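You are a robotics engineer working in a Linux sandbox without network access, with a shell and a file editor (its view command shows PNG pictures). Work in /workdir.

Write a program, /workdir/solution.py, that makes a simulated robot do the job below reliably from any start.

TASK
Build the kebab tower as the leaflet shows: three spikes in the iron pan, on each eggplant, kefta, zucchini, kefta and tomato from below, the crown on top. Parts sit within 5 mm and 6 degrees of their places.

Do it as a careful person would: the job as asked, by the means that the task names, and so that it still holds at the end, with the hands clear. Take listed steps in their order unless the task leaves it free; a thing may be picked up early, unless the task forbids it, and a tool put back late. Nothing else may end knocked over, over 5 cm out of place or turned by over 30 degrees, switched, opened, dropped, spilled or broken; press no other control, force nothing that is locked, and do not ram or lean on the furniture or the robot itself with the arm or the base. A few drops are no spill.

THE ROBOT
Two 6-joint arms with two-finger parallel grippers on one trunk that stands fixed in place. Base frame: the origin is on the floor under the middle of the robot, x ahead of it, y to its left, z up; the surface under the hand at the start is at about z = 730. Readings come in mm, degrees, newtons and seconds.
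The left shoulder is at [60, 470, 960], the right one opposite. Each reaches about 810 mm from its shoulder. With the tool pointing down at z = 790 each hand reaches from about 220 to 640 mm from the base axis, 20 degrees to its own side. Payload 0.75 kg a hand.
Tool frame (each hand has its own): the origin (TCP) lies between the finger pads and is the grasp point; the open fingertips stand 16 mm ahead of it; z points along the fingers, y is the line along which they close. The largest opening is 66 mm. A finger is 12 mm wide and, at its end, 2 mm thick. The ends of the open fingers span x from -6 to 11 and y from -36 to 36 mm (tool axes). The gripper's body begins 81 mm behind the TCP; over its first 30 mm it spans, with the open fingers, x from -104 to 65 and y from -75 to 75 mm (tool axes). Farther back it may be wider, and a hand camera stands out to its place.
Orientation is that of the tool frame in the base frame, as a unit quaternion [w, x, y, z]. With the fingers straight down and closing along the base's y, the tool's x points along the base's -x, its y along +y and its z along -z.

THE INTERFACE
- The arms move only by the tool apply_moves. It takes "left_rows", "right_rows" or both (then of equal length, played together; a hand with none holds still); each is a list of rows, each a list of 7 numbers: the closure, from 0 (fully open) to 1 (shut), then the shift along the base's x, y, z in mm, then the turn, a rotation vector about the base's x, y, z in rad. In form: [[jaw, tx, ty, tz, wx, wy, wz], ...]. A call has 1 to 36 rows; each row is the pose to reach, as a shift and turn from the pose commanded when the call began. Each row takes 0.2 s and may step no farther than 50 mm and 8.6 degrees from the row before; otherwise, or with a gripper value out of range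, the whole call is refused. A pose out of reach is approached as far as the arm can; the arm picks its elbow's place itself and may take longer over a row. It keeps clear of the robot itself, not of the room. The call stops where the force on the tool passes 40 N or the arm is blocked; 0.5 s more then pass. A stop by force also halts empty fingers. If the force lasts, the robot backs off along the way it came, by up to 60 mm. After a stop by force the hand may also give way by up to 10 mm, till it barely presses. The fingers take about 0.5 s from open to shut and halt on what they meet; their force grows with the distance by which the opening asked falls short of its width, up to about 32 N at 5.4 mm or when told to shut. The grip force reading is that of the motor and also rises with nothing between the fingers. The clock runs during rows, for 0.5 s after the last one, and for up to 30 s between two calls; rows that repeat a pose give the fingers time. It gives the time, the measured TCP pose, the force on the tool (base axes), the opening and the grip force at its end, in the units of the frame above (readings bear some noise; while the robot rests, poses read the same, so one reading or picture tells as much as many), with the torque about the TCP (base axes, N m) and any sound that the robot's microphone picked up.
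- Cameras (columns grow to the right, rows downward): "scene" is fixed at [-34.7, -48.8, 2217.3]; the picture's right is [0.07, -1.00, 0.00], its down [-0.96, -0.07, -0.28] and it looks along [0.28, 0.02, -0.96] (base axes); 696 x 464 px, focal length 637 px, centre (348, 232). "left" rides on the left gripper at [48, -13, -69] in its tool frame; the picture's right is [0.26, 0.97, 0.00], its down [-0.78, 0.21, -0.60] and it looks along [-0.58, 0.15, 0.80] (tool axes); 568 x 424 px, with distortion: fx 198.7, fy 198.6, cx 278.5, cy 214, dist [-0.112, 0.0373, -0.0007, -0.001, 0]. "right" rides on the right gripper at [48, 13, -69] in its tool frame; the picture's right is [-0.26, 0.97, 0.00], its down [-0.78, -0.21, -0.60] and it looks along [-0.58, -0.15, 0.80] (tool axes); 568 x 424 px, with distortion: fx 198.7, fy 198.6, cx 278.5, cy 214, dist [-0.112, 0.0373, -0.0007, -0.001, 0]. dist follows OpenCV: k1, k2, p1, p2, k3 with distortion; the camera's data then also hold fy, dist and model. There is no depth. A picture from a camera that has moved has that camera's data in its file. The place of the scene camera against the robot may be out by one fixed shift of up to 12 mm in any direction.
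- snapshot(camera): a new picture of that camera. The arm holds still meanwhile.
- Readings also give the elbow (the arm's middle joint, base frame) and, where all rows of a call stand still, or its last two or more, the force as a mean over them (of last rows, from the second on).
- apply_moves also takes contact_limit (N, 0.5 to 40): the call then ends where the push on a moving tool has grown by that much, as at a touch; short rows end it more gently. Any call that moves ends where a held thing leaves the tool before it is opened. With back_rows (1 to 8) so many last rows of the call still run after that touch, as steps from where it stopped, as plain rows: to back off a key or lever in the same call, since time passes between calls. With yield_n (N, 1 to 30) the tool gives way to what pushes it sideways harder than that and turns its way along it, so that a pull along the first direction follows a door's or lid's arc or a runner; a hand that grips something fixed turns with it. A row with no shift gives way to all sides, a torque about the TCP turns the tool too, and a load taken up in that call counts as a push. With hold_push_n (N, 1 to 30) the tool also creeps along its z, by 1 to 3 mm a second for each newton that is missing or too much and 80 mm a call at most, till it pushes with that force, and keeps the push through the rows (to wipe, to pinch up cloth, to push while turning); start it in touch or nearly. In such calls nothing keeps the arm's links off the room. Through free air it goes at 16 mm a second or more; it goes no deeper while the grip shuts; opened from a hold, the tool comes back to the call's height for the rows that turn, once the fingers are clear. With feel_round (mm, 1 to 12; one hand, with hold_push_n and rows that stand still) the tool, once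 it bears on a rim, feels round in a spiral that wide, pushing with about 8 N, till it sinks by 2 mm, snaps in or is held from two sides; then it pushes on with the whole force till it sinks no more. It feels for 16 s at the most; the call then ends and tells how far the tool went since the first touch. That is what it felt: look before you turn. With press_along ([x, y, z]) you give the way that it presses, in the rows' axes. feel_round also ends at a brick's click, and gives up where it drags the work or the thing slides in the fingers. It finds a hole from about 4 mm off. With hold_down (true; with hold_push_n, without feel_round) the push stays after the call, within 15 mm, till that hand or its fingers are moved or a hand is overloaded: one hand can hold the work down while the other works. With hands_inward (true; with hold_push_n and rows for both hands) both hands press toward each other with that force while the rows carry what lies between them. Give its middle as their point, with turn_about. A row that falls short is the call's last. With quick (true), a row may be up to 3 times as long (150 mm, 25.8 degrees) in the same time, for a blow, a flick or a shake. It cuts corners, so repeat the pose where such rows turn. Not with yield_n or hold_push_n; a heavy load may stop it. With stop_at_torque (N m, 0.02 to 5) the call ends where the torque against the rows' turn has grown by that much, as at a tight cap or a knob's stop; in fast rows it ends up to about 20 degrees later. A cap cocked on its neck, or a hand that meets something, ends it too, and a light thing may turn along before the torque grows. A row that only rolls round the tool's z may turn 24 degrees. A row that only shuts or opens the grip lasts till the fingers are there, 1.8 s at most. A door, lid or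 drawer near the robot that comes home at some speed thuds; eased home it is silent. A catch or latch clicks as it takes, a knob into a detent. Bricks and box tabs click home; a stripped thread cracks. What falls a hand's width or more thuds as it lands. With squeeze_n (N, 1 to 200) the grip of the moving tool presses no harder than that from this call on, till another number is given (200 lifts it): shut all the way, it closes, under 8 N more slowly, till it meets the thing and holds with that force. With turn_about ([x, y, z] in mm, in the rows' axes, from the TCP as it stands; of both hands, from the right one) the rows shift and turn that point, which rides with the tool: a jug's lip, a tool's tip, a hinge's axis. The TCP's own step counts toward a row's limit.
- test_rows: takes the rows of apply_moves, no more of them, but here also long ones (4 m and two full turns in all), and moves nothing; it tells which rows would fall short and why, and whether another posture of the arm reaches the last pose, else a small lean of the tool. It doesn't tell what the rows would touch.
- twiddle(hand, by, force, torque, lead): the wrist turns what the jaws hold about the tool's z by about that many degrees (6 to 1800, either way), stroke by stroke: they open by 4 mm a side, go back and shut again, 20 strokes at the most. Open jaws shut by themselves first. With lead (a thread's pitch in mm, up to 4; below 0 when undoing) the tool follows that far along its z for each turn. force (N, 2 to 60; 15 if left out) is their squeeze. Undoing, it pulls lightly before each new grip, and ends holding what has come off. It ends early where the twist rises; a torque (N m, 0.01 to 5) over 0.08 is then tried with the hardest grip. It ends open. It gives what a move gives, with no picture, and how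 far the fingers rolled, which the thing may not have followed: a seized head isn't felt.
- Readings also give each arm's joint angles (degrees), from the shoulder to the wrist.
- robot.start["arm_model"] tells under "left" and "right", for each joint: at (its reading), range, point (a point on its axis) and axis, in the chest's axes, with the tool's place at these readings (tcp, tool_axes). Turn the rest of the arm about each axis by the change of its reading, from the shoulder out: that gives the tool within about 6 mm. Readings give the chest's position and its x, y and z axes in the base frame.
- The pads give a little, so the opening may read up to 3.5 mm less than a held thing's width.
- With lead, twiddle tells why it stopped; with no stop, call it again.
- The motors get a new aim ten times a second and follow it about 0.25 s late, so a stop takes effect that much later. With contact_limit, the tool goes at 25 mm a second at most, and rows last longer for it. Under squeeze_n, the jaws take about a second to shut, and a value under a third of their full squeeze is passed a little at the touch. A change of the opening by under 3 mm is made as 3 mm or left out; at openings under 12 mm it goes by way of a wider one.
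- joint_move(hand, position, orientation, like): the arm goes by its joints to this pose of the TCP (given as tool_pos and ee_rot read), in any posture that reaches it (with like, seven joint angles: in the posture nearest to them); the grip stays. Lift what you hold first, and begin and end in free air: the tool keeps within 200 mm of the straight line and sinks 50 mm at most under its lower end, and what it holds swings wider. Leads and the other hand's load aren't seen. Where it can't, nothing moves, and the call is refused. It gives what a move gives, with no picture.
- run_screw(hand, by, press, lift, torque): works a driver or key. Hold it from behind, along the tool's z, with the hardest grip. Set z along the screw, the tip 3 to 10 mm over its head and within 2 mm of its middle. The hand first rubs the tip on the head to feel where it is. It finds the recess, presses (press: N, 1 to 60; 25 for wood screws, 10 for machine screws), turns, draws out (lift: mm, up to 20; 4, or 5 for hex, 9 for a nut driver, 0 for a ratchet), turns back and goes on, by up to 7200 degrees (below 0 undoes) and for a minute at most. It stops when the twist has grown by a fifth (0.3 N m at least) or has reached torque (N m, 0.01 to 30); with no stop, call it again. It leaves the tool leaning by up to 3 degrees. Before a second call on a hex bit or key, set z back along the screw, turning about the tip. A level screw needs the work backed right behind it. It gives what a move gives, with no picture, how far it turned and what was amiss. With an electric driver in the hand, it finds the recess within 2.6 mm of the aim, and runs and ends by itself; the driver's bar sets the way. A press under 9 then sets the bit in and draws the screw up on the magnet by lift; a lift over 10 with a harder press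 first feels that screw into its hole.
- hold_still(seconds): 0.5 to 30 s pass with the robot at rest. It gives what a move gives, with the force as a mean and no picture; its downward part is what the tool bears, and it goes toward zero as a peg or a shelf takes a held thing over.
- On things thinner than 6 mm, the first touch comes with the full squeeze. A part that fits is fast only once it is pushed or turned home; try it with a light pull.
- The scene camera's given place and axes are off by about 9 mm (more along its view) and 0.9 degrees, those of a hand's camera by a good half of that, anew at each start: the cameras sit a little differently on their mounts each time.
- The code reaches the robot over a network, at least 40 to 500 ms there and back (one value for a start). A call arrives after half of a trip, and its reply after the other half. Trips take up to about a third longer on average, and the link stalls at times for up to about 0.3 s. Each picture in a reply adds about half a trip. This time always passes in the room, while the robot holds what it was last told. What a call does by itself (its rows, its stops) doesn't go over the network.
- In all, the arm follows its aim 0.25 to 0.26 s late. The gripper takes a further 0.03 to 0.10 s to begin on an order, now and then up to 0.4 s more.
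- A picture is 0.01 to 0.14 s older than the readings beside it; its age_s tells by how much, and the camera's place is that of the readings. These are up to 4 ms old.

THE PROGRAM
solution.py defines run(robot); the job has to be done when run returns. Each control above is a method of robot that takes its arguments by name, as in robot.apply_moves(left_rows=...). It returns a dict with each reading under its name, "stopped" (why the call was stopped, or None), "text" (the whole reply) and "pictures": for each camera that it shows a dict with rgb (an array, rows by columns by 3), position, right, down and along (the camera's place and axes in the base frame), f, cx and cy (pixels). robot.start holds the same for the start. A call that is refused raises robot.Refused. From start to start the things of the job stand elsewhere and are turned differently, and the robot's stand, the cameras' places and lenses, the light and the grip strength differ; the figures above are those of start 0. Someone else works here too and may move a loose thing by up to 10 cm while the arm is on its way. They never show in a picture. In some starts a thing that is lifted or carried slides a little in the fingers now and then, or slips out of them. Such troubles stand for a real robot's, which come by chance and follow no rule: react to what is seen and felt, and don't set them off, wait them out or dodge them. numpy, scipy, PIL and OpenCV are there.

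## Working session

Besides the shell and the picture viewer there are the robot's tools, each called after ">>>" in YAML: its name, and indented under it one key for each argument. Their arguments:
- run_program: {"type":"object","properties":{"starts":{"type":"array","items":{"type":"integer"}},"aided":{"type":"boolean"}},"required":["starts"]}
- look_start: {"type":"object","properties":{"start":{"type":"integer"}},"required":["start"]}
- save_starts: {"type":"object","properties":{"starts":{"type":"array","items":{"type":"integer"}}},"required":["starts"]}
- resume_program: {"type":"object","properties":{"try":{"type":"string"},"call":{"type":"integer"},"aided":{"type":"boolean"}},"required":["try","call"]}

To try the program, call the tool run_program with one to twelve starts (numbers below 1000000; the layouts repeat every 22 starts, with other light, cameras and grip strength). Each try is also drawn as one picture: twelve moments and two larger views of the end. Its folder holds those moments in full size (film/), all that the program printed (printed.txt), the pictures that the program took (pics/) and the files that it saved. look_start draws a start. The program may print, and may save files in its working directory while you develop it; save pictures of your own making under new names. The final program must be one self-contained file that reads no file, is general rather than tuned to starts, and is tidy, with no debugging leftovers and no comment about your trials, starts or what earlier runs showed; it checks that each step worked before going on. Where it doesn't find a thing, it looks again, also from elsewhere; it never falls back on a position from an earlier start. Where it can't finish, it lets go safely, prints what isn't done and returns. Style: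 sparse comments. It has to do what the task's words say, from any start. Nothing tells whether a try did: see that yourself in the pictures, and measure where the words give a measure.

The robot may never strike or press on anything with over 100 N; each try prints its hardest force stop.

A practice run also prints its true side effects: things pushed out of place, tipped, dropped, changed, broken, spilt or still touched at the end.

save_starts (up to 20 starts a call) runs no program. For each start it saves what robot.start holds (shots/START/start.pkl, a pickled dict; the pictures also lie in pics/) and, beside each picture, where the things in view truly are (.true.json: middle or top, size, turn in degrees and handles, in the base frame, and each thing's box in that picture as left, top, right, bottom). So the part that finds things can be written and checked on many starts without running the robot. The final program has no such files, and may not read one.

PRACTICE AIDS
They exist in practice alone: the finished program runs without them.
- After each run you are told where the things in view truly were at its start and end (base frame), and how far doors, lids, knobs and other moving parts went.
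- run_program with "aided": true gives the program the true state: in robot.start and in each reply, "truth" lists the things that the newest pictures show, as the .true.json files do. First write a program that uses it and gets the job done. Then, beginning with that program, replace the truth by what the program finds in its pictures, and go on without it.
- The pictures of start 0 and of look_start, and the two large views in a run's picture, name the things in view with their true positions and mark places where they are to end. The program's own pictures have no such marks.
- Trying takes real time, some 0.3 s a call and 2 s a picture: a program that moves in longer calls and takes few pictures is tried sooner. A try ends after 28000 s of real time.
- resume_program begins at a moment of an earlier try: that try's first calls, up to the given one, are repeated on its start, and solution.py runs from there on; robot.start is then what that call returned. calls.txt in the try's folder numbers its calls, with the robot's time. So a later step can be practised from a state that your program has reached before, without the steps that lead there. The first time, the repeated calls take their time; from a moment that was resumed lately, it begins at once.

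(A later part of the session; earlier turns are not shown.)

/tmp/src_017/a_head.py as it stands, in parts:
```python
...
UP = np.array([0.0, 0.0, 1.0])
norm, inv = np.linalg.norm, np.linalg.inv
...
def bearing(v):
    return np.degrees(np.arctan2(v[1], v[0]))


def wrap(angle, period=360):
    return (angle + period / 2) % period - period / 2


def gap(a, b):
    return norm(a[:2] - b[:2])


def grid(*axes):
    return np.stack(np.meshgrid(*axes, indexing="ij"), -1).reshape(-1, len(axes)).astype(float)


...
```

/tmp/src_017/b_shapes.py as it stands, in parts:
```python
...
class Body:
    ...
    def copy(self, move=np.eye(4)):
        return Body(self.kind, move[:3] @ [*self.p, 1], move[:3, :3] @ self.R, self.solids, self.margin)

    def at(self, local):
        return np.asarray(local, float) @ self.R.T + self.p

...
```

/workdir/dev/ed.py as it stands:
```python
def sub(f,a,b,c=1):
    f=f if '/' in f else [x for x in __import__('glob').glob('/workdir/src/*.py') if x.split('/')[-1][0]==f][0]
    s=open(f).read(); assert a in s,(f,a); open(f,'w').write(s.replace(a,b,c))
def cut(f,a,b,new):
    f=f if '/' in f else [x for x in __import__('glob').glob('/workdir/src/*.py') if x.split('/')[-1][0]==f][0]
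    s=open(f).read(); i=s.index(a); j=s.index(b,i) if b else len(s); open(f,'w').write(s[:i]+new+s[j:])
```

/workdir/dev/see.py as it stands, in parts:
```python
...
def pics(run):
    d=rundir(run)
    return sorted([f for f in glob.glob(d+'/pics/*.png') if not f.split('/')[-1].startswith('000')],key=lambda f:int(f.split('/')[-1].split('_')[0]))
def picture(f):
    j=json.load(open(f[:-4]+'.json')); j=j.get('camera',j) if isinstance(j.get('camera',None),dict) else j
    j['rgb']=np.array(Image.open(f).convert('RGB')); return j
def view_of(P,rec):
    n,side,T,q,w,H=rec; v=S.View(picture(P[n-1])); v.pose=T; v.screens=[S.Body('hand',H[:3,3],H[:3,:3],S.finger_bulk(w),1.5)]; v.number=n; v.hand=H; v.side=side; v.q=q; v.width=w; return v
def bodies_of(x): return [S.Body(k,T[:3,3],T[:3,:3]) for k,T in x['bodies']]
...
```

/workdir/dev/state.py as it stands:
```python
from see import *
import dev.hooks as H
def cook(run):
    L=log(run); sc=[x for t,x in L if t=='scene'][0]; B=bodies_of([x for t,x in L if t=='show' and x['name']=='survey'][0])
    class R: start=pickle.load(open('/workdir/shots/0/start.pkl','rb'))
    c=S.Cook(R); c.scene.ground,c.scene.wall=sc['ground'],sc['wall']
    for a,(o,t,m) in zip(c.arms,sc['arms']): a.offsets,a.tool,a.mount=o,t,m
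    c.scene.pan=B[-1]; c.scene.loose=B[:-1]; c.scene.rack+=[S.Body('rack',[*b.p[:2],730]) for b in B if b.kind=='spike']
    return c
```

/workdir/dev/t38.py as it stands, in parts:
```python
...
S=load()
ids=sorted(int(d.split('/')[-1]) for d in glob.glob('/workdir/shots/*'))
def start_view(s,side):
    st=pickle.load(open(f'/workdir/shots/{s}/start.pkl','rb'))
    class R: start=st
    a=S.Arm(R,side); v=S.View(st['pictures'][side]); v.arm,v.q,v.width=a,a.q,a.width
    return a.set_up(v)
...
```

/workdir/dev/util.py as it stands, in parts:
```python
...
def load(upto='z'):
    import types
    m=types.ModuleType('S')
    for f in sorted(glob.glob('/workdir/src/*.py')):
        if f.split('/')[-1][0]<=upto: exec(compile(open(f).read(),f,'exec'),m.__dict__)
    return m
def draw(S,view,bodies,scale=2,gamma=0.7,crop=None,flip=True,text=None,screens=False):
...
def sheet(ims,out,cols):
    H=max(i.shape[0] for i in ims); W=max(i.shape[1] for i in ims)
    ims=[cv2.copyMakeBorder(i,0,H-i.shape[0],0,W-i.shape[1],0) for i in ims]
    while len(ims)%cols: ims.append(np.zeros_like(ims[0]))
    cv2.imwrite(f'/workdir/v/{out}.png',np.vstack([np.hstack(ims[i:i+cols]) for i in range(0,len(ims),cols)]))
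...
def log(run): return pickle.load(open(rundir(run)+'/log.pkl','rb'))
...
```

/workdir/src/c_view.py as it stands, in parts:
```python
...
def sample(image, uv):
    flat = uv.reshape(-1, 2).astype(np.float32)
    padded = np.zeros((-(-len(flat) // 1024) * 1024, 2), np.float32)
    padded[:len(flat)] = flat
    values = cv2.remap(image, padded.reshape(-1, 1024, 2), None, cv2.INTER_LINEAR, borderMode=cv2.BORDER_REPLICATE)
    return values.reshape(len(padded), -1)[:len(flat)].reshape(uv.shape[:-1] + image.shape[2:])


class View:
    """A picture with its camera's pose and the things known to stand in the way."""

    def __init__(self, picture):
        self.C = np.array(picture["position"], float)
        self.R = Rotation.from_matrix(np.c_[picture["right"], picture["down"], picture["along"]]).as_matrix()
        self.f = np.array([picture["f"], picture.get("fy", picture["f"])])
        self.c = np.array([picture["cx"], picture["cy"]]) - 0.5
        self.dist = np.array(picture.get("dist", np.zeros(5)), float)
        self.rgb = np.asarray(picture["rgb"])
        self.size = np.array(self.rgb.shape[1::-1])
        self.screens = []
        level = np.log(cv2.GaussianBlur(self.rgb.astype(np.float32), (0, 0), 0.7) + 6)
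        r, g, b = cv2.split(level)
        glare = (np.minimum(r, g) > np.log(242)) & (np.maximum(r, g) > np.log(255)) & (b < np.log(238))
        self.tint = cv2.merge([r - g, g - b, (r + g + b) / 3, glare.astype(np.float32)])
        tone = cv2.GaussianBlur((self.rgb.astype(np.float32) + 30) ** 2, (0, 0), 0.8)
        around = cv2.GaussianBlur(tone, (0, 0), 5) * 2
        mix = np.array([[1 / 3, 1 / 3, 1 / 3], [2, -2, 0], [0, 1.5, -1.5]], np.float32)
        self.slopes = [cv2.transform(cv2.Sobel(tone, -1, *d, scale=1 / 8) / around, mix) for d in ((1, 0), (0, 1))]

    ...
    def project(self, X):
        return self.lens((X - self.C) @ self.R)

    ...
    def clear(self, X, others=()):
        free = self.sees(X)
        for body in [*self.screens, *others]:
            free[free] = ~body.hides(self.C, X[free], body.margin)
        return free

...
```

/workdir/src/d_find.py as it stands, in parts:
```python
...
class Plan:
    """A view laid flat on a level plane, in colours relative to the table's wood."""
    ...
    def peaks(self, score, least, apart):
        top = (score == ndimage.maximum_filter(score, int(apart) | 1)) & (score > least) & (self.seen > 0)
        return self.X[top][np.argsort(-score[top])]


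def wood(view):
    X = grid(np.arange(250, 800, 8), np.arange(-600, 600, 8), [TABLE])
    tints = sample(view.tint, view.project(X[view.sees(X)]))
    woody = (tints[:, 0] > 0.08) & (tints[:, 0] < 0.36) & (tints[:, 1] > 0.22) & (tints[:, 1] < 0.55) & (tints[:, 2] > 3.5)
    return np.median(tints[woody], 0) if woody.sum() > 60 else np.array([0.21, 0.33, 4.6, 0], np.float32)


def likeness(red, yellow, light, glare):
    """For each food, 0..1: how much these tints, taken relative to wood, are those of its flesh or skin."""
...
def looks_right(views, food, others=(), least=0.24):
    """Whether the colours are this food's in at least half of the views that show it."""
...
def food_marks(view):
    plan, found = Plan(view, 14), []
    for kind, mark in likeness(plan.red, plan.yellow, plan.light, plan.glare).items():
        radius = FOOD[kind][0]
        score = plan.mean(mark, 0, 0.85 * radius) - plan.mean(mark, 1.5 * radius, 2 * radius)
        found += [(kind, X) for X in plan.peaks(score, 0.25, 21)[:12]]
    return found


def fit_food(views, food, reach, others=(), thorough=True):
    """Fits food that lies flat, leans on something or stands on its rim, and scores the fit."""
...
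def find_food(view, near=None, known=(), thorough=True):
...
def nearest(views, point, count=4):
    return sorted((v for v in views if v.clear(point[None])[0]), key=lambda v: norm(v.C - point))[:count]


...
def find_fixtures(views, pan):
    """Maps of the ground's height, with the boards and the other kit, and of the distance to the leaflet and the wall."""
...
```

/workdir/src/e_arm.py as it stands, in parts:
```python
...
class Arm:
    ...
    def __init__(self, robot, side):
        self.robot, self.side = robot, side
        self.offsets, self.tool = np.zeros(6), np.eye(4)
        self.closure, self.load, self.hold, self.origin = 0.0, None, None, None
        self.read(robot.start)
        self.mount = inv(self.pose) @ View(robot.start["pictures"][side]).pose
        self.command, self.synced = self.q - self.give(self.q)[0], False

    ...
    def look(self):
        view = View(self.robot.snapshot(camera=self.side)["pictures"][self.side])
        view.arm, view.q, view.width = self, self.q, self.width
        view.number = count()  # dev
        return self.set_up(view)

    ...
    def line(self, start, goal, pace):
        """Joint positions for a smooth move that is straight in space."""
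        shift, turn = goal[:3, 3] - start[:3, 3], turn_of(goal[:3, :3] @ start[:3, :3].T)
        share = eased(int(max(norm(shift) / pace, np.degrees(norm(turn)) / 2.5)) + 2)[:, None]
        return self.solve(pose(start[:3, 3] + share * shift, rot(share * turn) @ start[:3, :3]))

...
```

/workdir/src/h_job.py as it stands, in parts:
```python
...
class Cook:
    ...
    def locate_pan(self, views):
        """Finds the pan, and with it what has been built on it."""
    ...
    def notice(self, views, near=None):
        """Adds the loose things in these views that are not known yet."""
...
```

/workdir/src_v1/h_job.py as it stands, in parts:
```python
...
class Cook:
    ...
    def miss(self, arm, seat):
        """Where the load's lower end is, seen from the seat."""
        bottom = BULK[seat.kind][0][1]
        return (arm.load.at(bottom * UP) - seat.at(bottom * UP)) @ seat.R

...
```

View /workdir/v/a.png

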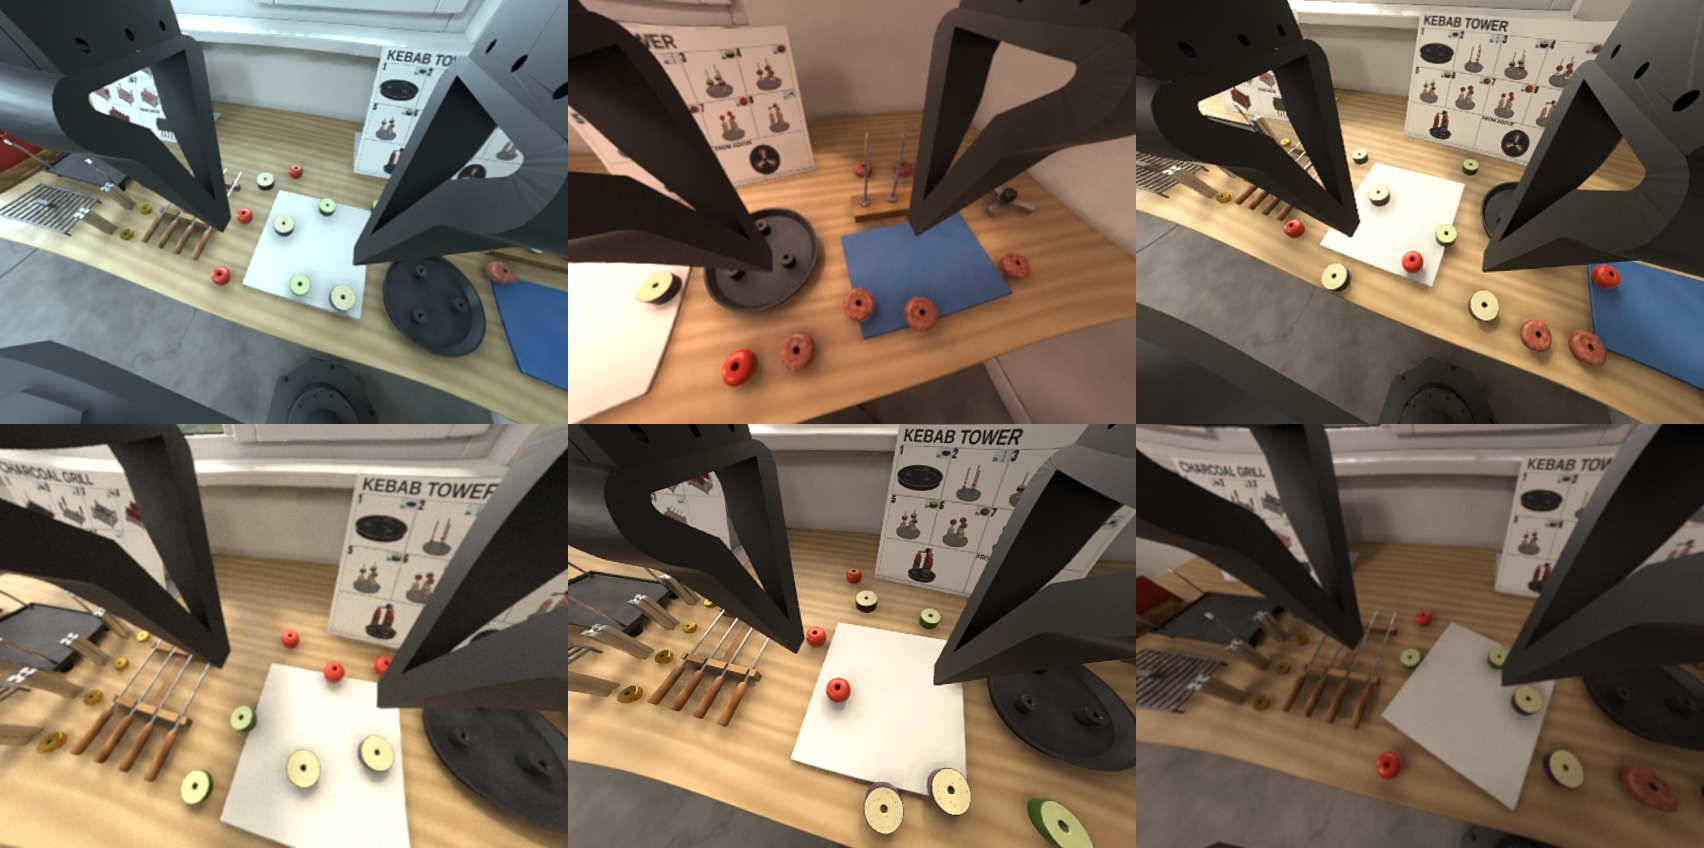

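```bash
cd /workdir/dev && cat > t40.py <<'E'
from t38 import *
from see import picture
import matplotlib; 
E
python3 -c "import matplotlib" 2>&1; cat > t40.py <<'E'
from t38 import *
from see import picture
views=[start_view(s,d) for s,d in((2211,'left'),(2280,'right'),(2203,'left'),(2204,'left'),(2241,'left'),(2253,'right'),(2233,'right'),(2271,'right'),(1,'left'))]
views+=[S.View(picture(f'/workdir/runs/020_start27/pics/{n}_left.png')) for n in('007','009','012')]
ims=[]
for v in views:
    X=S.grid(np.arange(300,700,3),np.arange(-550,450,3),[730]); X=X[v.clear(X)]
    t=S.sample(v.tint,v.project(X)); rgb=S.sample(v.rgb,v.project(X))
    im=np.full((400,400,3),30,np.uint8)
    for (r,y,l,_),c in zip(t,rgb):
        x=int((c[1]-60)*2)
        if 0<=x<400:
            im[int(np.clip(300-r*500,0,399)),x]=(80,80,255); im[int(np.clip(300-y*500,0,399)),x]=(0,255,255)
    for k in(0,.2,.4): cv2.line(im,(0,int(300-k*500)),(400,int(300-k*500)),(90,90,90))
    for g in(100,150,200,250): cv2.line(im,((g-60)*2,0),((g-60)*2,400),(90,90,90))
    ims.append(im)
sheet(ims,'a',4)
E
python3 t40.py
```

```text
Traceback (most recent call last):
  File "<string>", line 1, in <module>
    import matplotlib
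ModuleNotFoundError: No module named 'matplotlib'/workdir/dev/t40.py:11: RuntimeWarning: overflow encountered in scalar subtract
  x=int((c[1]-60)*2)
/workdir/dev/t40.py:11: RuntimeWarning: overflow encountered in scalar multiply
  x=int((c[1]-60)*2)
```

View /workdir/v/a.png

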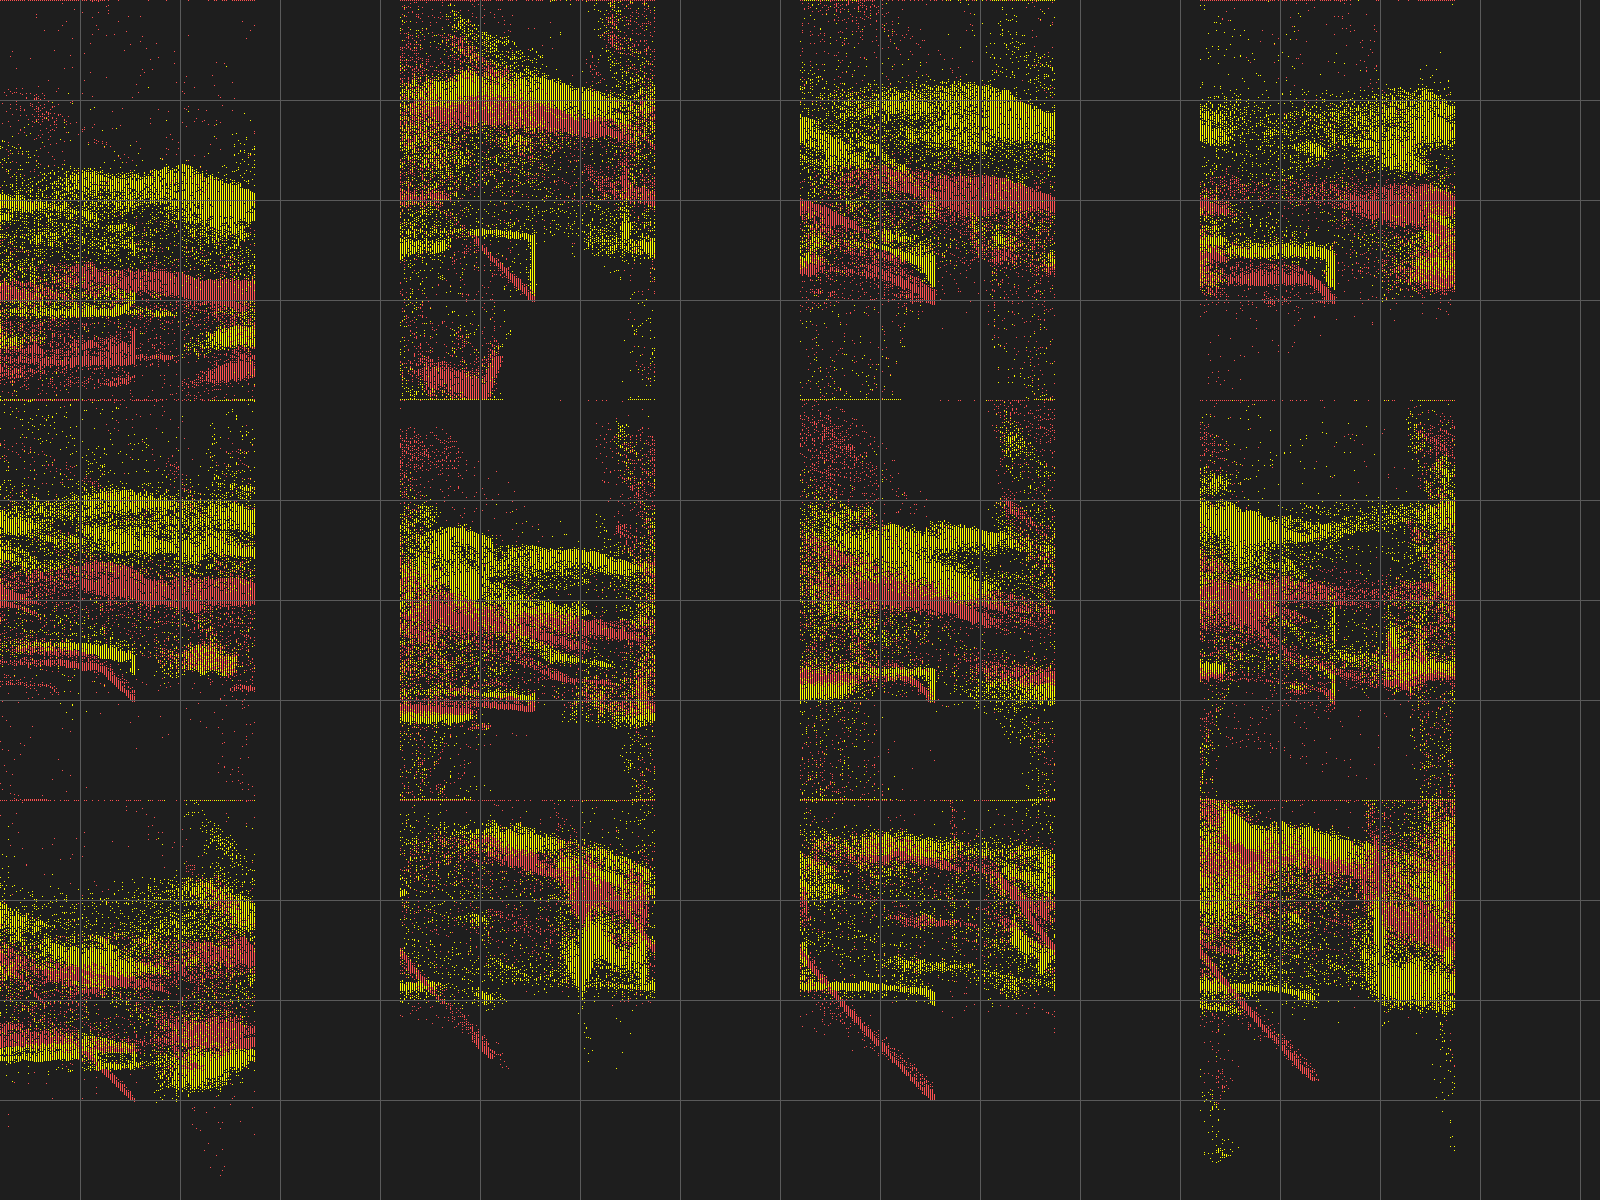

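```bash
cd /workdir/dev && cp -r ../src /tmp/src_020 && cat t29.py; cat ed.py; cat summ.py
```

```text
# offline check of notice and find_fixtures on logged surveys
from state import *
import collections
ims=[]
for run in sorted(d.split('/')[-1] for p in sys.argv[1:] for d in glob.glob(f'/workdir/runs/{p}*')):
    P=pics(run); x=[x for t,x in log(run) if t=='show' and x['name']=='survey'][0]
    try: c=cook(run)
    except Exception as e: print(run,e); continue
    V=[view_of(P,r) for r in x['views']]; old=c.scene.loose; c.scene.loose=[]; c.scene.rack=[]; t0=time.time()
    c.notice(V); new=c.scene.loose
    d=[min([S.norm(b.p-o.p) for o in old if o.kind==b.kind] or [999]) for b in new]
    print(run,len(old),len(new),'missing',c.missing(),'extra',[(b.kind,b.p.round(),round(b.score,2)) for b,e in zip(new,d) if e>15],'lost',[(o.kind,o.p.round()) for o in old if min(S.norm(b.p-o.p) for b in new)>15],
          'minscore %.2f maxd %.1f maxlean %d t %d'%(min(b.score for b in new),max(e for e in d if e<=15),max(b.lean for b in new),time.time()-t0),flush=True)
def sub(f,a,b,c=1):
    f=f if '/' in f else [x for x in __import__('glob').glob('/workdir/src/*.py') if x.split('/')[-1][0]==f][0]
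    s=open(f).read(); assert a in s,(f,a); open(f,'w').write(s.replace(a,b,c))
def cut(f,a,b,new):
    f=f if '/' in f else [x for x in __import__('glob').glob('/workdir/src/*.py') if x.split('/')[-1][0]==f][0]
    s=open(f).read(); i=s.index(a); j=s.index(b,i) if b else len(s); open(f,'w').write(s[:i]+new+s[j:])
# short summary of runs
import sys,glob,re
for f in sorted(g for p in sys.argv[1:] for g in glob.glob(f'/workdir/runs/{p}*/notes.txt')):
    L=open(f).read().splitlines()
    ev=[re.sub(r'\s+',' ',l)[:150] for l in L if re.search('TROUBLE|STOPPED|LOST|NOT ENTERED|SOUND|INJECT|PLACED \w+ False',l)]
    print(f.split('/')[-2],L[-1].split(']')[0],'placed',sum(bool(re.search(r'PLACED \w+ True',l)) for l in L),'relays',sum('RELAY' in l for l in L),'measures',sum('  miss' in l for l in L))
    for e in ev[:14]: print('    ',e)
```

```bash
cd /workdir/dev && python3 - <<'E'
from ed import *
sub('c','''class View:
    """A picture with its camera's pose and the things known to stand in the way."""

    def __init__(self, picture):''','''def colour_cast(picture):
    """A camera's gains for red, green and blue, from a picture of the whole table."""
    mean = np.mean(picture["rgb"], (0, 1))
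    return (mean / mean[1] / [1.12, 1, 0.86]).astype(np.float32)


def tints(rgb, cast):
    """Redness, yellowness and lightness in log units, and where something pale is too bright to show its hue."""
    smooth = cv2.GaussianBlur(rgb.astype(np.float32), (0, 0), 0.7)
    level, clipped = np.log(smooth / cast + 6), smooth > 249
    r, g, b = cv2.split(np.where(clipped, level.max(-1, keepdims=True), level))
    glare = clipped.any(-1) & (r - g < 0.1) & (g - b > 0.12)
    return cv2.merge([r - g, g - b, (r + g + b) / 3, glare.astype(np.float32)])


class View:
    """A picture with its camera's pose and the things known to stand in the way."""

    def __init__(self, picture, cast=1):''')
cut('c','        self.screens = []\n        level','        tone = ','        self.screens, self.tint = [], tints(self.rgb, cast)\n')
sub('e','''        self.mount = inv(self.pose) @ View(robot.start["pictures"][side]).pose
''','''        picture = robot.start["pictures"][side]
        self.mount, self.cast = inv(self.pose) @ View(picture).pose, colour_cast(picture)
''')
sub('e','''["pictures"][self.side])
        view.arm''','''["pictures"][self.side], self.cast)
        view.arm''')
sub('./see.py','''def view_of(P,rec):
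    n,side,T,q,w,H=rec; v=S.View(picture(P[n-1])); v.pose=T;''','''def gained(p,gain):
    if gain is not None: p['rgb']=np.clip(p['rgb']*gain+.5,0,255).astype(np.uint8)
    return p
def view_of(P,rec,gains={}):
    n,side,T,q,w,H=rec; g=gains.get(side); p=gained(picture(P[n-1]),g)
    v=S.View(p,S.colour_cast(gained(picture(P[0].rsplit('/',1)[0]+f'/000_{side}.png'),g))) if hasattr(S,'colour_cast') else S.View(p); v.pose=T;''')
sub('./util.py',"glob.glob('/workdir/src/*.py')","glob.glob(__import__('os').environ.get('SRC','/workdir/src')+'/*.py')")
sub('./t38.py',"v=S.View(st['pictures'][side]);","v=S.View(st['pictures'][side],*([a.cast] if hasattr(a,'cast') else []));")
E
cat > t41.py <<'E'
# food finder on the start pictures, against the true boxes
from t38 import *
import collections
part=int(sys.argv[1]); C=collections.Counter(); bad=[]
for s in ids[part::int(sys.argv[2])]:
    for side in('left','right'):
        v=start_view(s,side); F=S.find_food(v); U=np.array([v.project(f.p) for f in F]).reshape(-1,2); miss=[]
        for th in json.load(open(f'/workdir/shots/{s}/pics/000_{side}.true.json'))['things']:
            kind=[k for k in S.FOOD if k in th['name']]
            if not kind or 'box' not in th: continue
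            b=np.array(th['box'],float); u=(b[:2]+b[2:])/2; size=(b[2:]-b[:2]).min(); kind=kind[0]
            if (b[:2]<0).any() or (b[2:]>v.size).any() or S.norm(np.array(th['centre'])-v.C)>460: continue
            if (v.rgb[int(b[1]):int(b[3]),int(b[0]):int(b[2])].max(-1)<70).mean()>.12: continue
            near=[f.kind for f,w in zip(F,U) if S.norm(w-u)<.5*size]
            r='ok' if kind in near else 'wrong' if near else 'missed'; C[kind,r]+=1
            if r!='ok': miss.append((kind,near)); bad.append((s,side,kind,near,b))
pickle.dump((C,bad),open(f'/tmp/t41_{sys.argv[3]}.pkl','wb'))
print(sorted(C.items())); print([(s,d[0],k[:3],[x[:3] for x in n]) for s,d,k,n,b in bad])
E
(SRC=/tmp/src_020 OMP_NUM_THREADS=1 python3 t41.py 0 1 old > /tmp/o1 2>&1 &) ; time OMP_NUM_THREADS=1 python3 t41.py 0 1 new > /tmp/o2 2>&1; sleep 20; cat /tmp/o1 /tmp/o2
```

```text
[(('eggplant', 'missed'), 1), (('eggplant', 'ok'), 180), (('eggplant', 'wrong'), 2), (('kefta', 'missed'), 1), (('kefta', 'ok'), 191), (('tomato', 'ok'), 4), (('zucchini', 'missed'), 2), (('zucchini', 'ok'), 139)]
[(1, 'l', 'egg', []), (15, 'r', 'zuc', []), (2211, 'l', 'egg', ['zuc']), (2211, 'l', 'egg', ['zuc']), (2246, 'l', 'zuc', []), (2249, 'r', 'kef', [])]
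[(('eggplant', 'ok'), 183), (('kefta', 'missed'), 1), (('kefta', 'ok'), 191), (('tomato', 'ok'), 4), (('zucchini', 'missed'), 2), (('zucchini', 'ok'), 139)]
[(15, 'r', 'zuc', []), (2246, 'l', 'zuc', []), (2249, 'r', 'kef', [])]
real	2m10.472s
user	2m6.426s
sys	0m0.568s
```

```bash
cd /workdir/dev && cat > t42.py <<'E'
# survey on logged pictures with synthetic casts and exposure. usage: t42.py seed part parts [run]
from state import *
RUNS={}
for d in sorted(glob.glob('/workdir/runs/01[2-9]*')+glob.glob('/workdir/runs/02*')):
    if glob.glob(d+'/log.pkl'): RUNS[int(d.split('start')[-1])]=d.split('/')[-1]
def gains(seed,s):
    g=np.random.default_rng([seed,s]); out={}
    for side in('left','right'):
        t=g.choice([-1,1])*g.uniform(.12,.3); out[side]=np.exp([t+g.normal()*.03,0,-.65*t+g.normal()*.03]); out[side]*=g.choice([.7,1,1.2,1.35])/out[side].prod()**(1/3)
    return out if seed else {}
def surveyed(run,G):
    P=pics(run); x=[x for t,x in log(run) if t=='show' and x['name']=='survey'][0]; c=cook(run)
    V=[view_of(P,r,G) for r in x['views']]
    return c,V
if __name__=='__main__':
  seed,part,parts=map(int,sys.argv[1:4])
  for s,run in sorted(RUNS.items())[part::parts]:
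    if sys.argv[4:] and str(s) not in sys.argv[4:]: continue
    G=gains(seed,s); c,V=surveyed(run,G); sc=c.scene; old,pan,ground,wall=sc.loose,sc.pan,sc.ground,sc.wall; sc.loose=[]; sc.rack=[]; t0=time.time()
    try: c.locate_pan(V)
    except S.Trouble as e: print(run,e); continue
    g,w=S.find_fixtures(V,sc.pan); c.notice(V); new=sc.loose
    d=[min([S.norm(b.p-o.p) for o in old if o.kind==b.kind] or [999]) for b in new]
    print(run,*[(k[0],round(float(np.log(v[0]/v[1])),2),round(float(v.prod()**(1/3)),2)) for k,v in G.items()],'pan %.0f %.0f'%(S.norm(pan.p-sc.pan.p),S.wrap(S.bearing(pan.R[:,0])-S.bearing(sc.pan.R[:,0]),120)),'ground',int(((g==738)!=(ground==738)).sum()/25),'wall',int(((w==0)!=(wall==0)).sum()/25),
          *(['EXTRA',x] if (x:=[(b.kind,b.p.round(),round(b.score,2)) for b,e in zip(new,d) if e>15]) else []),*(['LOST',x] if (x:=[(o.kind,o.p.round()) for o in old if min([S.norm(b.p-o.p) for b in new if b.kind==o.kind] or [99])>15]) else []),flush=True)
E
export OMP_NUM_THREADS=1; (python3 t42.py 1 0 2 > /tmp/o1 2>&1 &) ; time python3 t42.py 1 1 2 > /tmp/o2 2>&1; sleep 20; cat /tmp/o1 /tmp/o2 | sed 's/array//g'
```

```text
Traceback (most recent call last):
  File "/workdir/dev/t42.py", line 19, in <module>
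    G=gains(seed,s); c,V=surveyed(run,G); sc=c.scene; old,pan,ground,wall=sc.loose,sc.pan,sc.ground,sc.wall; sc.loose=[]; sc.rack=[]; t0=time.time()
                         ~~~~~~~~^^^^^^^
  File "/workdir/dev/t42.py", line 12, in surveyed
    P=pics(run); x=[x for t,x in log(run) if t=='show' and x['name']=='survey'][0]; c=cook(run)
                   ~~~~~~~~~~~~~~~~~~~~~~~~~~~~~~~~~~~~~~~~~~~~~~~~~~~~~~~~~~~~^^^
IndexError: list index out of range
018_start1 ('l', 0.24, 1.0) ('r', 0.1, 1.35) pan 0 0 ground 8 wall 2
018_start3 ('l', -0.18, 0.7) ('r', -0.14, 1.35) pan 0 -0 ground 5 wall 3
018_start5 ('l', 0.34, 1.0) ('r', 0.09, 1.2) pan 0 -0 ground 7 wall 2
019_start7 ('l', 0.23, 1.0) ('r', 0.19, 1.35) pan 0 -0 ground 15 wall 4
019_start9 ('l', -0.19, 1.2) ('r', -0.3, 0.7) pan 0 0 ground 0 wall 0
019_start11 ('l', 0.17, 0.7) ('r', 0.18, 1.2) pan 0 0 ground 5 wall 180
017_start13 ('l', -0.32, 1.35) ('r', 0.25, 1.0) pan 0 -0 ground 5 wall 0 LOST [('eggplant', ([474., 427., 740.]))]
015_start15 ('l', -0.16, 1.35) ('r', -0.28, 1.35) pan 1 -0 ground 12 wall 38
015_start17 ('l', 0.21, 1.2) ('r', 0.18, 0.7) pan 1 0 ground 11 wall 34
017_start19 ('l', -0.31, 1.0) ('r', -0.22, 1.2) pan 0 0 ground 21 wall 0
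017_start23 ('l', -0.26, 1.35) ('r', 0.18, 1.0) pan 0 -0 ground 8 wall 2 EXTRA [('zucchini', ([359., 429., 752.]), np.float64(0.69))] LOST [('eggplant', ([367., 237., 748.])), ('zucchini', ([277., 400., 749.]))]
017_start25 ('l', 0.17, 1.0) ('r', -0.24, 1.35) pan 0 0 ground 5 wall 9
real	2m35.688s
user	2m34.991s
sys	0m0.640s
```

```bash
cd /workdir/dev && python3 - <<'E'
from ed import *
sub('./t42.py',"if glob.glob(d+'/log.pkl'):","if glob.glob(d+'/log.pkl') and any(t=='scene' for t,x in pickle.load(open(d+'/log.pkl','rb'))):")
E
cat > t43.py <<'E'
# why a food is lost under a synthetic cast: t43.py seed start x y z kind
from t42 import *
seed,s=map(int,sys.argv[1:3]); p=np.array(list(map(float,sys.argv[3:6]))); kind=sys.argv[6]
c,V=surveyed(RUNS[s],gains(seed,s)); ims=[]; others=[b for b in c.scene.loose if S.gap(b.p,p)>25]
for v in S.nearest(V,p,4):
    b=S.fit_food([v],S.Body(kind,p),10,others); marks=[(k,round(S.gap(X,p))) for k,X in S.food_marks(v) if S.gap(X,p)<30]
    Y=b.at(np.vstack([b.solids[0].points*k for k in(.35,.6,.85)])); Y=Y[v.clear(Y)]
    t=S.sample(v.tint,v.project(Y))-S.wood(v); rgb=S.sample(v.rgb,v.project(Y))
    print(v.number,round(S.norm(v.C-p)),marks,b.p,round(b.score,2),S.looks_right([v],b,others),np.median(t,0),np.median(rgb,0),S.wood(v),{k:round(float(m.mean()),2) for k,m in S.likeness(*t.T).items()})
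    ims.append(draw(S,v,[],3,1,crop=(p,55),text=f'p{v.number}'))
sheet(ims,sys.argv[7] if sys.argv[7:] else 'a',4)
E
export OMP_NUM_THREADS=1; (python3 t42.py 1 0 2 > /tmp/o1 2>&1 &) ; python3 t43.py 1 13 474 427 740 eggplant b; python3 t43.py 1 23 367 237 748 eggplant c;  python3 t43.py 1 23 277 400 749 zucchini d; python3 -c "
import cv2,numpy as np
cv2.imwrite('/workdir/v/a.png',np.vstack([cv2.imread(f'/workdir/v/{k}.png') for k in 'bcd']))"
```

```text
2 299 [] [473.35 427.25 740.73] 0.99 True [-0.18 -0.27  0.47  0.  ] [199.  255.  254.5] [0.18 0.27 5.15 0.  ] {'eggplant': 0.27, 'zucchini': 0.04, 'kefta': 0.01, 'tomato': 0.0}
1 333 [] [473.19 428.12 740.14] 0.98 True [-0.18 -0.28  0.45  0.  ] [201. 255. 255.] [0.18 0.28 5.18 0.  ] {'eggplant': 0.27, 'zucchini': 0.03, 'kefta': 0.01, 'tomato': 0.0}
3 355 [] [473.1  427.36 741.32] 0.99 False [-0.2  -0.3   0.69  0.  ] [215.5 255.  255. ] [0.2  0.3  5.01 0.  ] {'eggplant': 0.21, 'zucchini': 0.03, 'kefta': 0.02, 'tomato': 0.0}
4 474 [] [473.81 426.93 739.99] 1.0 False [-0.17 -0.31  0.81  0.  ] [192. 250. 255.] [0.2  0.31 4.76 0.  ] {'eggplant': 0.19, 'zucchini': 0.02, 'kefta': 0.1, 'tomato': 0.0}
3 288 [] [367.17 237.34 747.51] 0.9 False [-0.16 -0.29  1.13  0.  ] [255. 255. 255.] [0.16 0.29 4.64 0.  ] {'eggplant': 0.11, 'zucchini': 0.02, 'kefta': 0.0, 'tomato': 0.0}
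4 322 [] [367.01 236.83 748.29] 0.81 False [-0.16 -0.3   1.19  0.  ] [255. 255. 255.] [0.16 0.3  4.58 0.  ] {'eggplant': 0.11, 'zucchini': 0.03, 'kefta': 0.02, 'tomato': 0.0}
1 342 [] [366.79 235.61 747.8 ] 0.97 False [-0.16 -0.29  0.78  0.  ] [255. 255. 255.] [0.16 0.29 4.99 0.  ] {'eggplant': 0.13, 'zucchini': 0.02, 'kefta': 0.02, 'tomato': 0.0}
11 452 [('eggplant', 22), ('zucchini', 23)] [367.19 238.84 748.02] 0.98 True [-0.22 -0.13  0.81  0.98] [255. 247. 192.] [0.22 0.29 4.65 0.  ] {'eggplant': 0.74, 'zucchini': 0.63, 'kefta': 0.04, 'tomato': 0.0}
1 281 [] [275.18 400.36 751.29] 0.42 False [-0.16 -0.29  0.78  0.  ] [255. 255. 255.] [0.16 0.29 4.99 0.  ] {'eggplant': 0.1, 'zucchini': 0.02, 'kefta': 0.0, 'tomato': 0.0}
3 303 [] [277.98 399.75 749.45] 0.55 False [-0.16 -0.29  1.13  0.  ] [255. 255. 255.] [0.16 0.29 4.64 0.  ] {'eggplant': 0.08, 'zucchini': 0.01, 'kefta': 0.0, 'tomato': 0.0}
```

View /workdir/v/a.png

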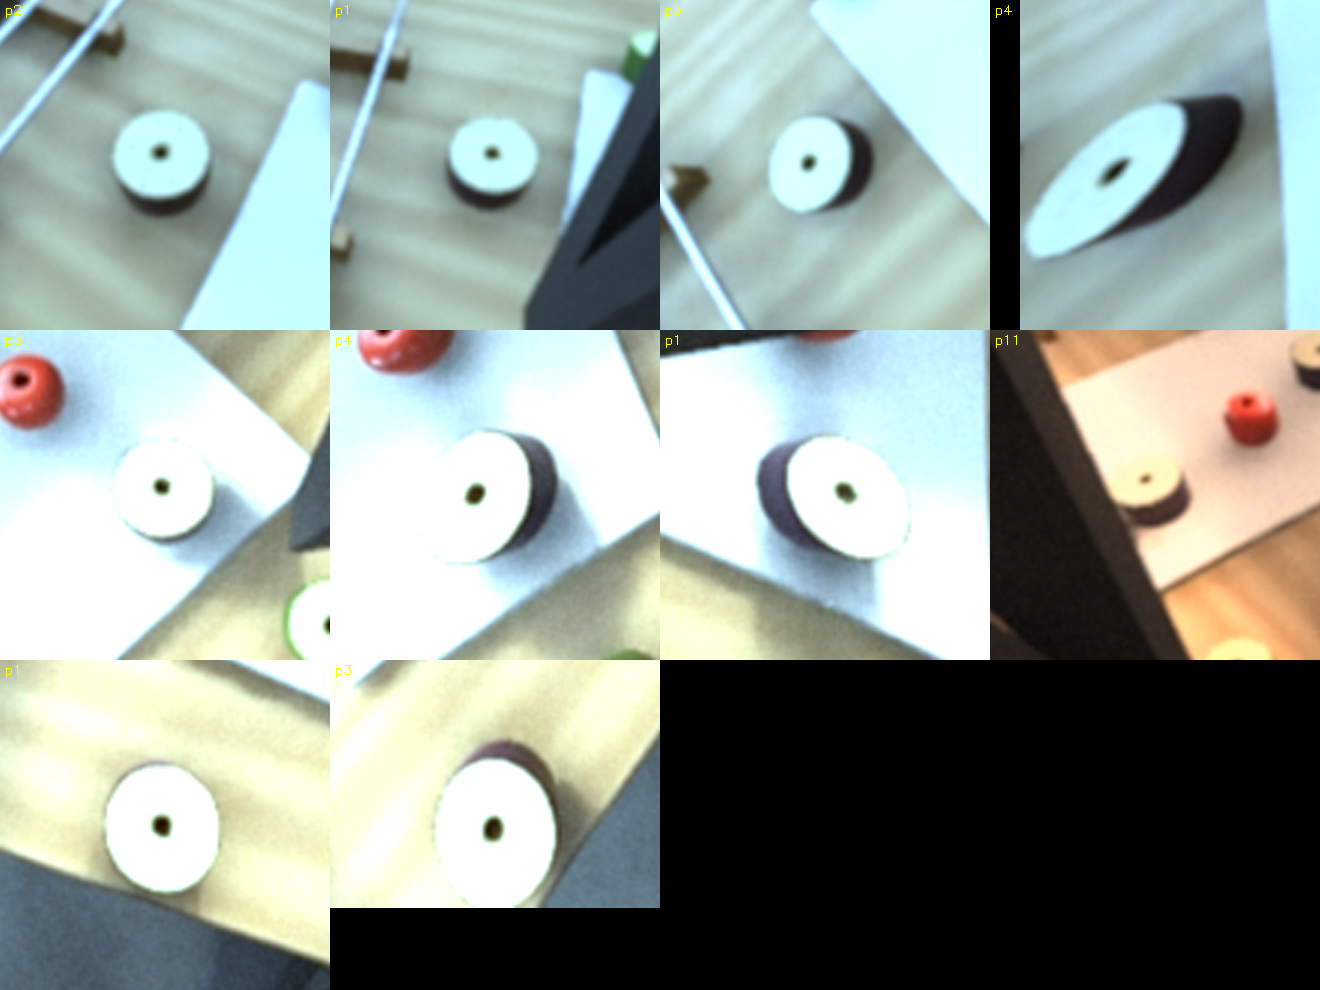

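```bash
cd /workdir/dev && cat /tmp/o1 | sed 's/array//g'; python3 - <<'E'
from ed import *
sub('c','''    glare = clipped.any(-1) & (r - g < 0.1) & (g - b > 0.12)
    return cv2.merge([r - g, g - b, (r + g + b) / 3, glare.astype(np.float32)])''','''    return cv2.merge([r - g, g - b, (r + g + b) / 3, (clipped.any(-1) & (r - g < 0.1)).astype(np.float32)])''')
sub('d','''    plan, found = Plan(view, 14), []
''','''    plan, tops = Plan(view, 14), Plan(view, 25)
    bores = tops.peaks(tops.mean(tops.glare, 8, 16) - tops.mean(tops.glare, 0, 3), 0.5, 21)[:6]
    found = [(kind, X - 11 * UP) for X in bores for kind in ("eggplant", "zucchini")]
''')
E
export OMP_NUM_THREADS=1; (python3 t42.py 1 0 2 > /tmp/o1 2>&1 &) ; time python3 t42.py 1 1 2 > /tmp/o2 2>&1; sleep 25; cat /tmp/o1 /tmp/o2 | sed 's/array//g'
```

```text
012_start0 ('l', -0.28, 1.2) ('r', -0.21, 1.0) pan 0 -0 ground 74 wall 1
018_start2 ('l', 0.22, 1.0) ('r', 0.16, 1.35) pan 0 -0 ground 0 wall 6
018_start4 ('l', 0.25, 1.0) ('r', -0.3, 1.35) pan 0 -0 ground 0 wall 0
012_start0 ('l', -0.28, 1.2) ('r', -0.21, 1.0) pan 0 -0 ground 74 wall 1
018_start2 ('l', 0.22, 1.0) ('r', 0.16, 1.35) pan 0 -0 ground 0 wall 6
018_start4 ('l', 0.25, 1.0) ('r', -0.3, 1.35) pan 0 -0 ground 0 wall 0
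018_start6 ('l', 0.25, 0.7) ('r', 0.12, 1.35) pan 0 0 ground 10 wall 284
019_start8 ('l', -0.28, 1.2) ('r', -0.24, 1.2) pan 0 -0 ground 0 wall 0
019_start10 ('l', -0.18, 1.35) ('r', -0.22, 1.2) pan 0 -0 ground 8 wall 1
019_start12 ('l', 0.22, 1.2) ('r', -0.14, 1.2) pan 0 0 ground 0 wall 77
014_start14 ('l', 0.26, 1.2) ('r', -0.17, 1.2) pan 0 0 ground 68 wall 75
017_start16 ('l', 0.22, 0.7) ('r', 0.18, 1.0) pan 0 -0 ground 2 wall 0
015_start18 ('l', -0.23, 0.7) ('r', 0.24, 1.2) pan 0 -0 ground 10 wall 44
017_start22 ('l', -0.29, 1.0) ('r', 0.15, 0.7) pan 0 -0 ground 8 wall 5
017_start24 ('l', -0.18, 1.0) ('r', -0.27, 0.7) pan 0 0 ground 9 wall 177
017_start26 ('l', 0.2, 0.7) ('r', 0.24, 1.2) pan 0 0 ground 0 wall 1
018_start1 ('l', 0.24, 1.0) ('r', 0.1, 1.35) pan 0 0 ground 8 wall 2
018_start3 ('l', -0.18, 0.7) ('r', -0.14, 1.35) pan 0 -0 ground 5 wall 3
018_start5 ('l', 0.34, 1.0) ('r', 0.09, 1.2) pan 0 -0 ground 7 wall 2
019_start7 ('l', 0.23, 1.0) ('r', 0.19, 1.35) pan 0 -0 ground 15 wall 4
019_start9 ('l', -0.19, 1.2) ('r', -0.3, 0.7) pan 0 0 ground 0 wall 0
019_start11 ('l', 0.17, 0.7) ('r', 0.18, 1.2) pan 0 0 ground 5 wall 180
017_start13 ('l', -0.32, 1.35) ('r', 0.25, 1.0) pan 0 -0 ground 5 wall 0
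015_start15 ('l', -0.16, 1.35) ('r', -0.28, 1.35) pan 1 -0 ground 12 wall 38
015_start17 ('l', 0.21, 1.2) ('r', 0.18, 0.7) pan 1 0 ground 11 wall 34
017_start19 ('l', -0.31, 1.0) ('r', -0.22, 1.2) pan 0 0 ground 21 wall 0
017_start23 ('l', -0.26, 1.35) ('r', 0.18, 1.0) pan 0 -0 ground 8 wall 2 EXTRA [('eggplant', ([275., 400., 743.]), np.float64(1.0))] LOST [('zucchini', ([277., 400., 749.]))]
017_start25 ('l', 0.17, 1.0) ('r', -0.24, 1.35) pan 0 0 ground 5 wall 9
real	3m17.390s
user	2m31.130s
sys	0m0.565s
```

```bash
cd /workdir/dev && cat > t44.py <<'E'
from t42 import *
ims=[]
for s in map(int,sys.argv[2:]):
    for seed in(0,int(sys.argv[1])):
        c,V=surveyed(RUNS[s],gains(seed,s)); g,w=S.find_fixtures(V,c.scene.pan); tot=0; wt=1e-6
        for v in V:
            p=S.Plan(v,0); k=(p.seen*np.minimum(1,(300/S.norm(p.X-v.C,axis=-1))**8))[...,None]; tot=tot+k*S.sample(v.rgb,v.project(p.X)); wt=wt+k
        im=(tot/wt)[...,::-1].astype(np.uint8).copy()
        for m,col in((g==738,(0,255,0)),(g>740,(255,0,0)),(w==0,(0,0,255))): cv2.drawContours(im,cv2.findContours(m.astype(np.uint8),cv2.RETR_LIST,cv2.CHAIN_APPROX_NONE)[0],-1,col,1)
        im=im[::-1,::-1].copy(); cv2.putText(im,f'{s} {seed}',(4,14),0,.5,(0,255,255),1); ims.append(im)
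sheet(ims,'a',2)
E
python3 t44.py 1 6 11 24 14
```

```text
(no output)
```

View /workdir/v/a.png

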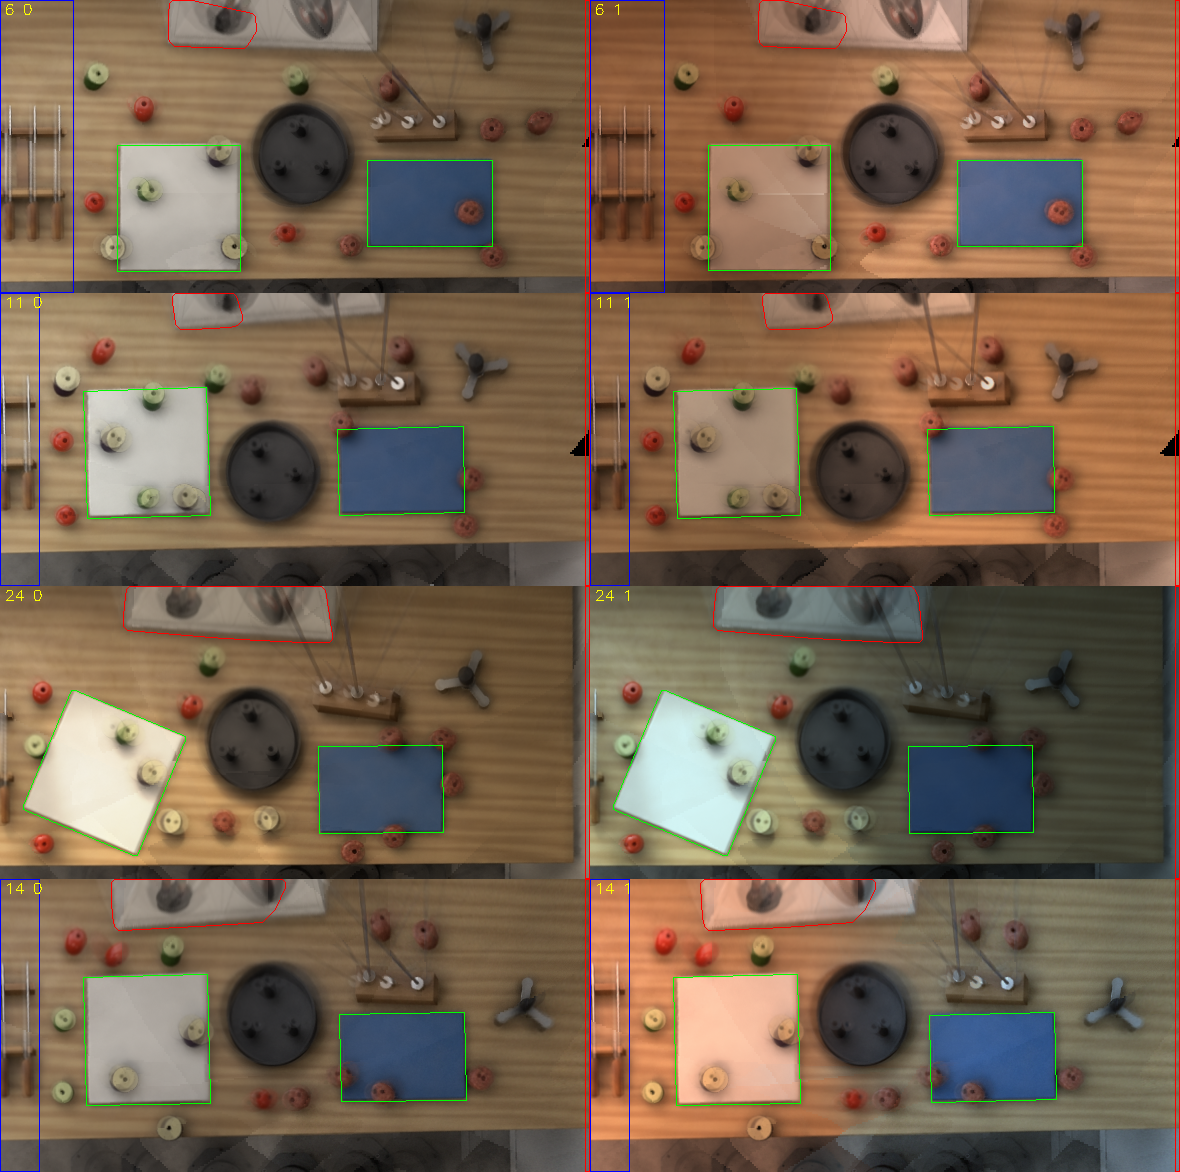

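```bash
cd /workdir/dev && cat > t45.py <<'E'
from t42 import *
ims=[]
for s in map(int,sys.argv[1:]):
        c,V=surveyed(RUNS[s],{}); g,w=S.find_fixtures(V,c.scene.pan)
        plans=[S.Plan(v,8) for v in V]; W=[p.seen*np.minimum(1,(300/S.norm(p.X-v.C,axis=-1))**4) for p,v in zip(plans,V)]
        share=sum(w_*(p.yellow<-.17) for w_,p in zip(W,plans))/(sum(W)+.02); y=sum(w_*p.yellow for w_,p in zip(W,plans))/(sum(W)+1e-6)
        print(s,(w==0).sum(),(c.scene.wall==0).sum(),'weights',sum(W)[275,250:400:20],'share',share[275,250:400:20],'yellow',y[275,250:400:20])
E
python3 t45.py 6 11 14; SRC=/tmp/src_020 python3 t45.py 6 11 14
```

```text
6 5146 12282 weights [0.58 0.66 0.65 0.74 0.66 0.67 0.66 0.68] share [0.47 0.72 0.97 0.79 0.79 0.52 0.84 0.97] yellow [-0.2  -0.2  -0.21 -0.21 -0.21 -0.18 -0.25 -0.22]
11 3839 8360 weights [0.49 0.59 0.57 0.57 0.74 0.59 0.65 0.74] share [0.57 0.47 0.68 0.71 0.8  0.78 0.97 0.87] yellow [-0.19 -0.19 -0.2  -0.2  -0.22 -0.22 -0.22 -0.22]
14 9438 11384 weights [0.54 0.52 0.53 0.53 0.71 0.63 0.72 0.73] share [0.33 0.67 0.96 0.73 0.97 0.82 0.97 0.83] yellow [-0.05 -0.2  -0.21 -0.22 -0.24 -0.22 -0.21 -0.2 ]
6 12282 12282 weights [0.58 0.66 0.65 0.74 0.66 0.67 0.66 0.68] share [0.97 0.97 0.97 0.97 0.97 0.67 0.97 0.97] yellow [-0.22 -0.22 -0.22 -0.23 -0.23 -0.19 -0.26 -0.23]
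11 8360 8360 weights [0.49 0.59 0.57 0.57 0.74 0.59 0.65 0.74] share [0.57 0.77 0.97 0.97 0.97 0.97 0.97 0.97] yellow [-0.21 -0.21 -0.22 -0.22 -0.23 -0.24 -0.24 -0.24]
14 11401 11384 weights [0.54 0.52 0.53 0.53 0.71 0.63 0.72 0.73] share [0.33 0.96 0.96 0.96 0.97 0.97 0.97 0.83] yellow [-0.07 -0.22 -0.23 -0.24 -0.24 -0.23 -0.23 -0.22]
```

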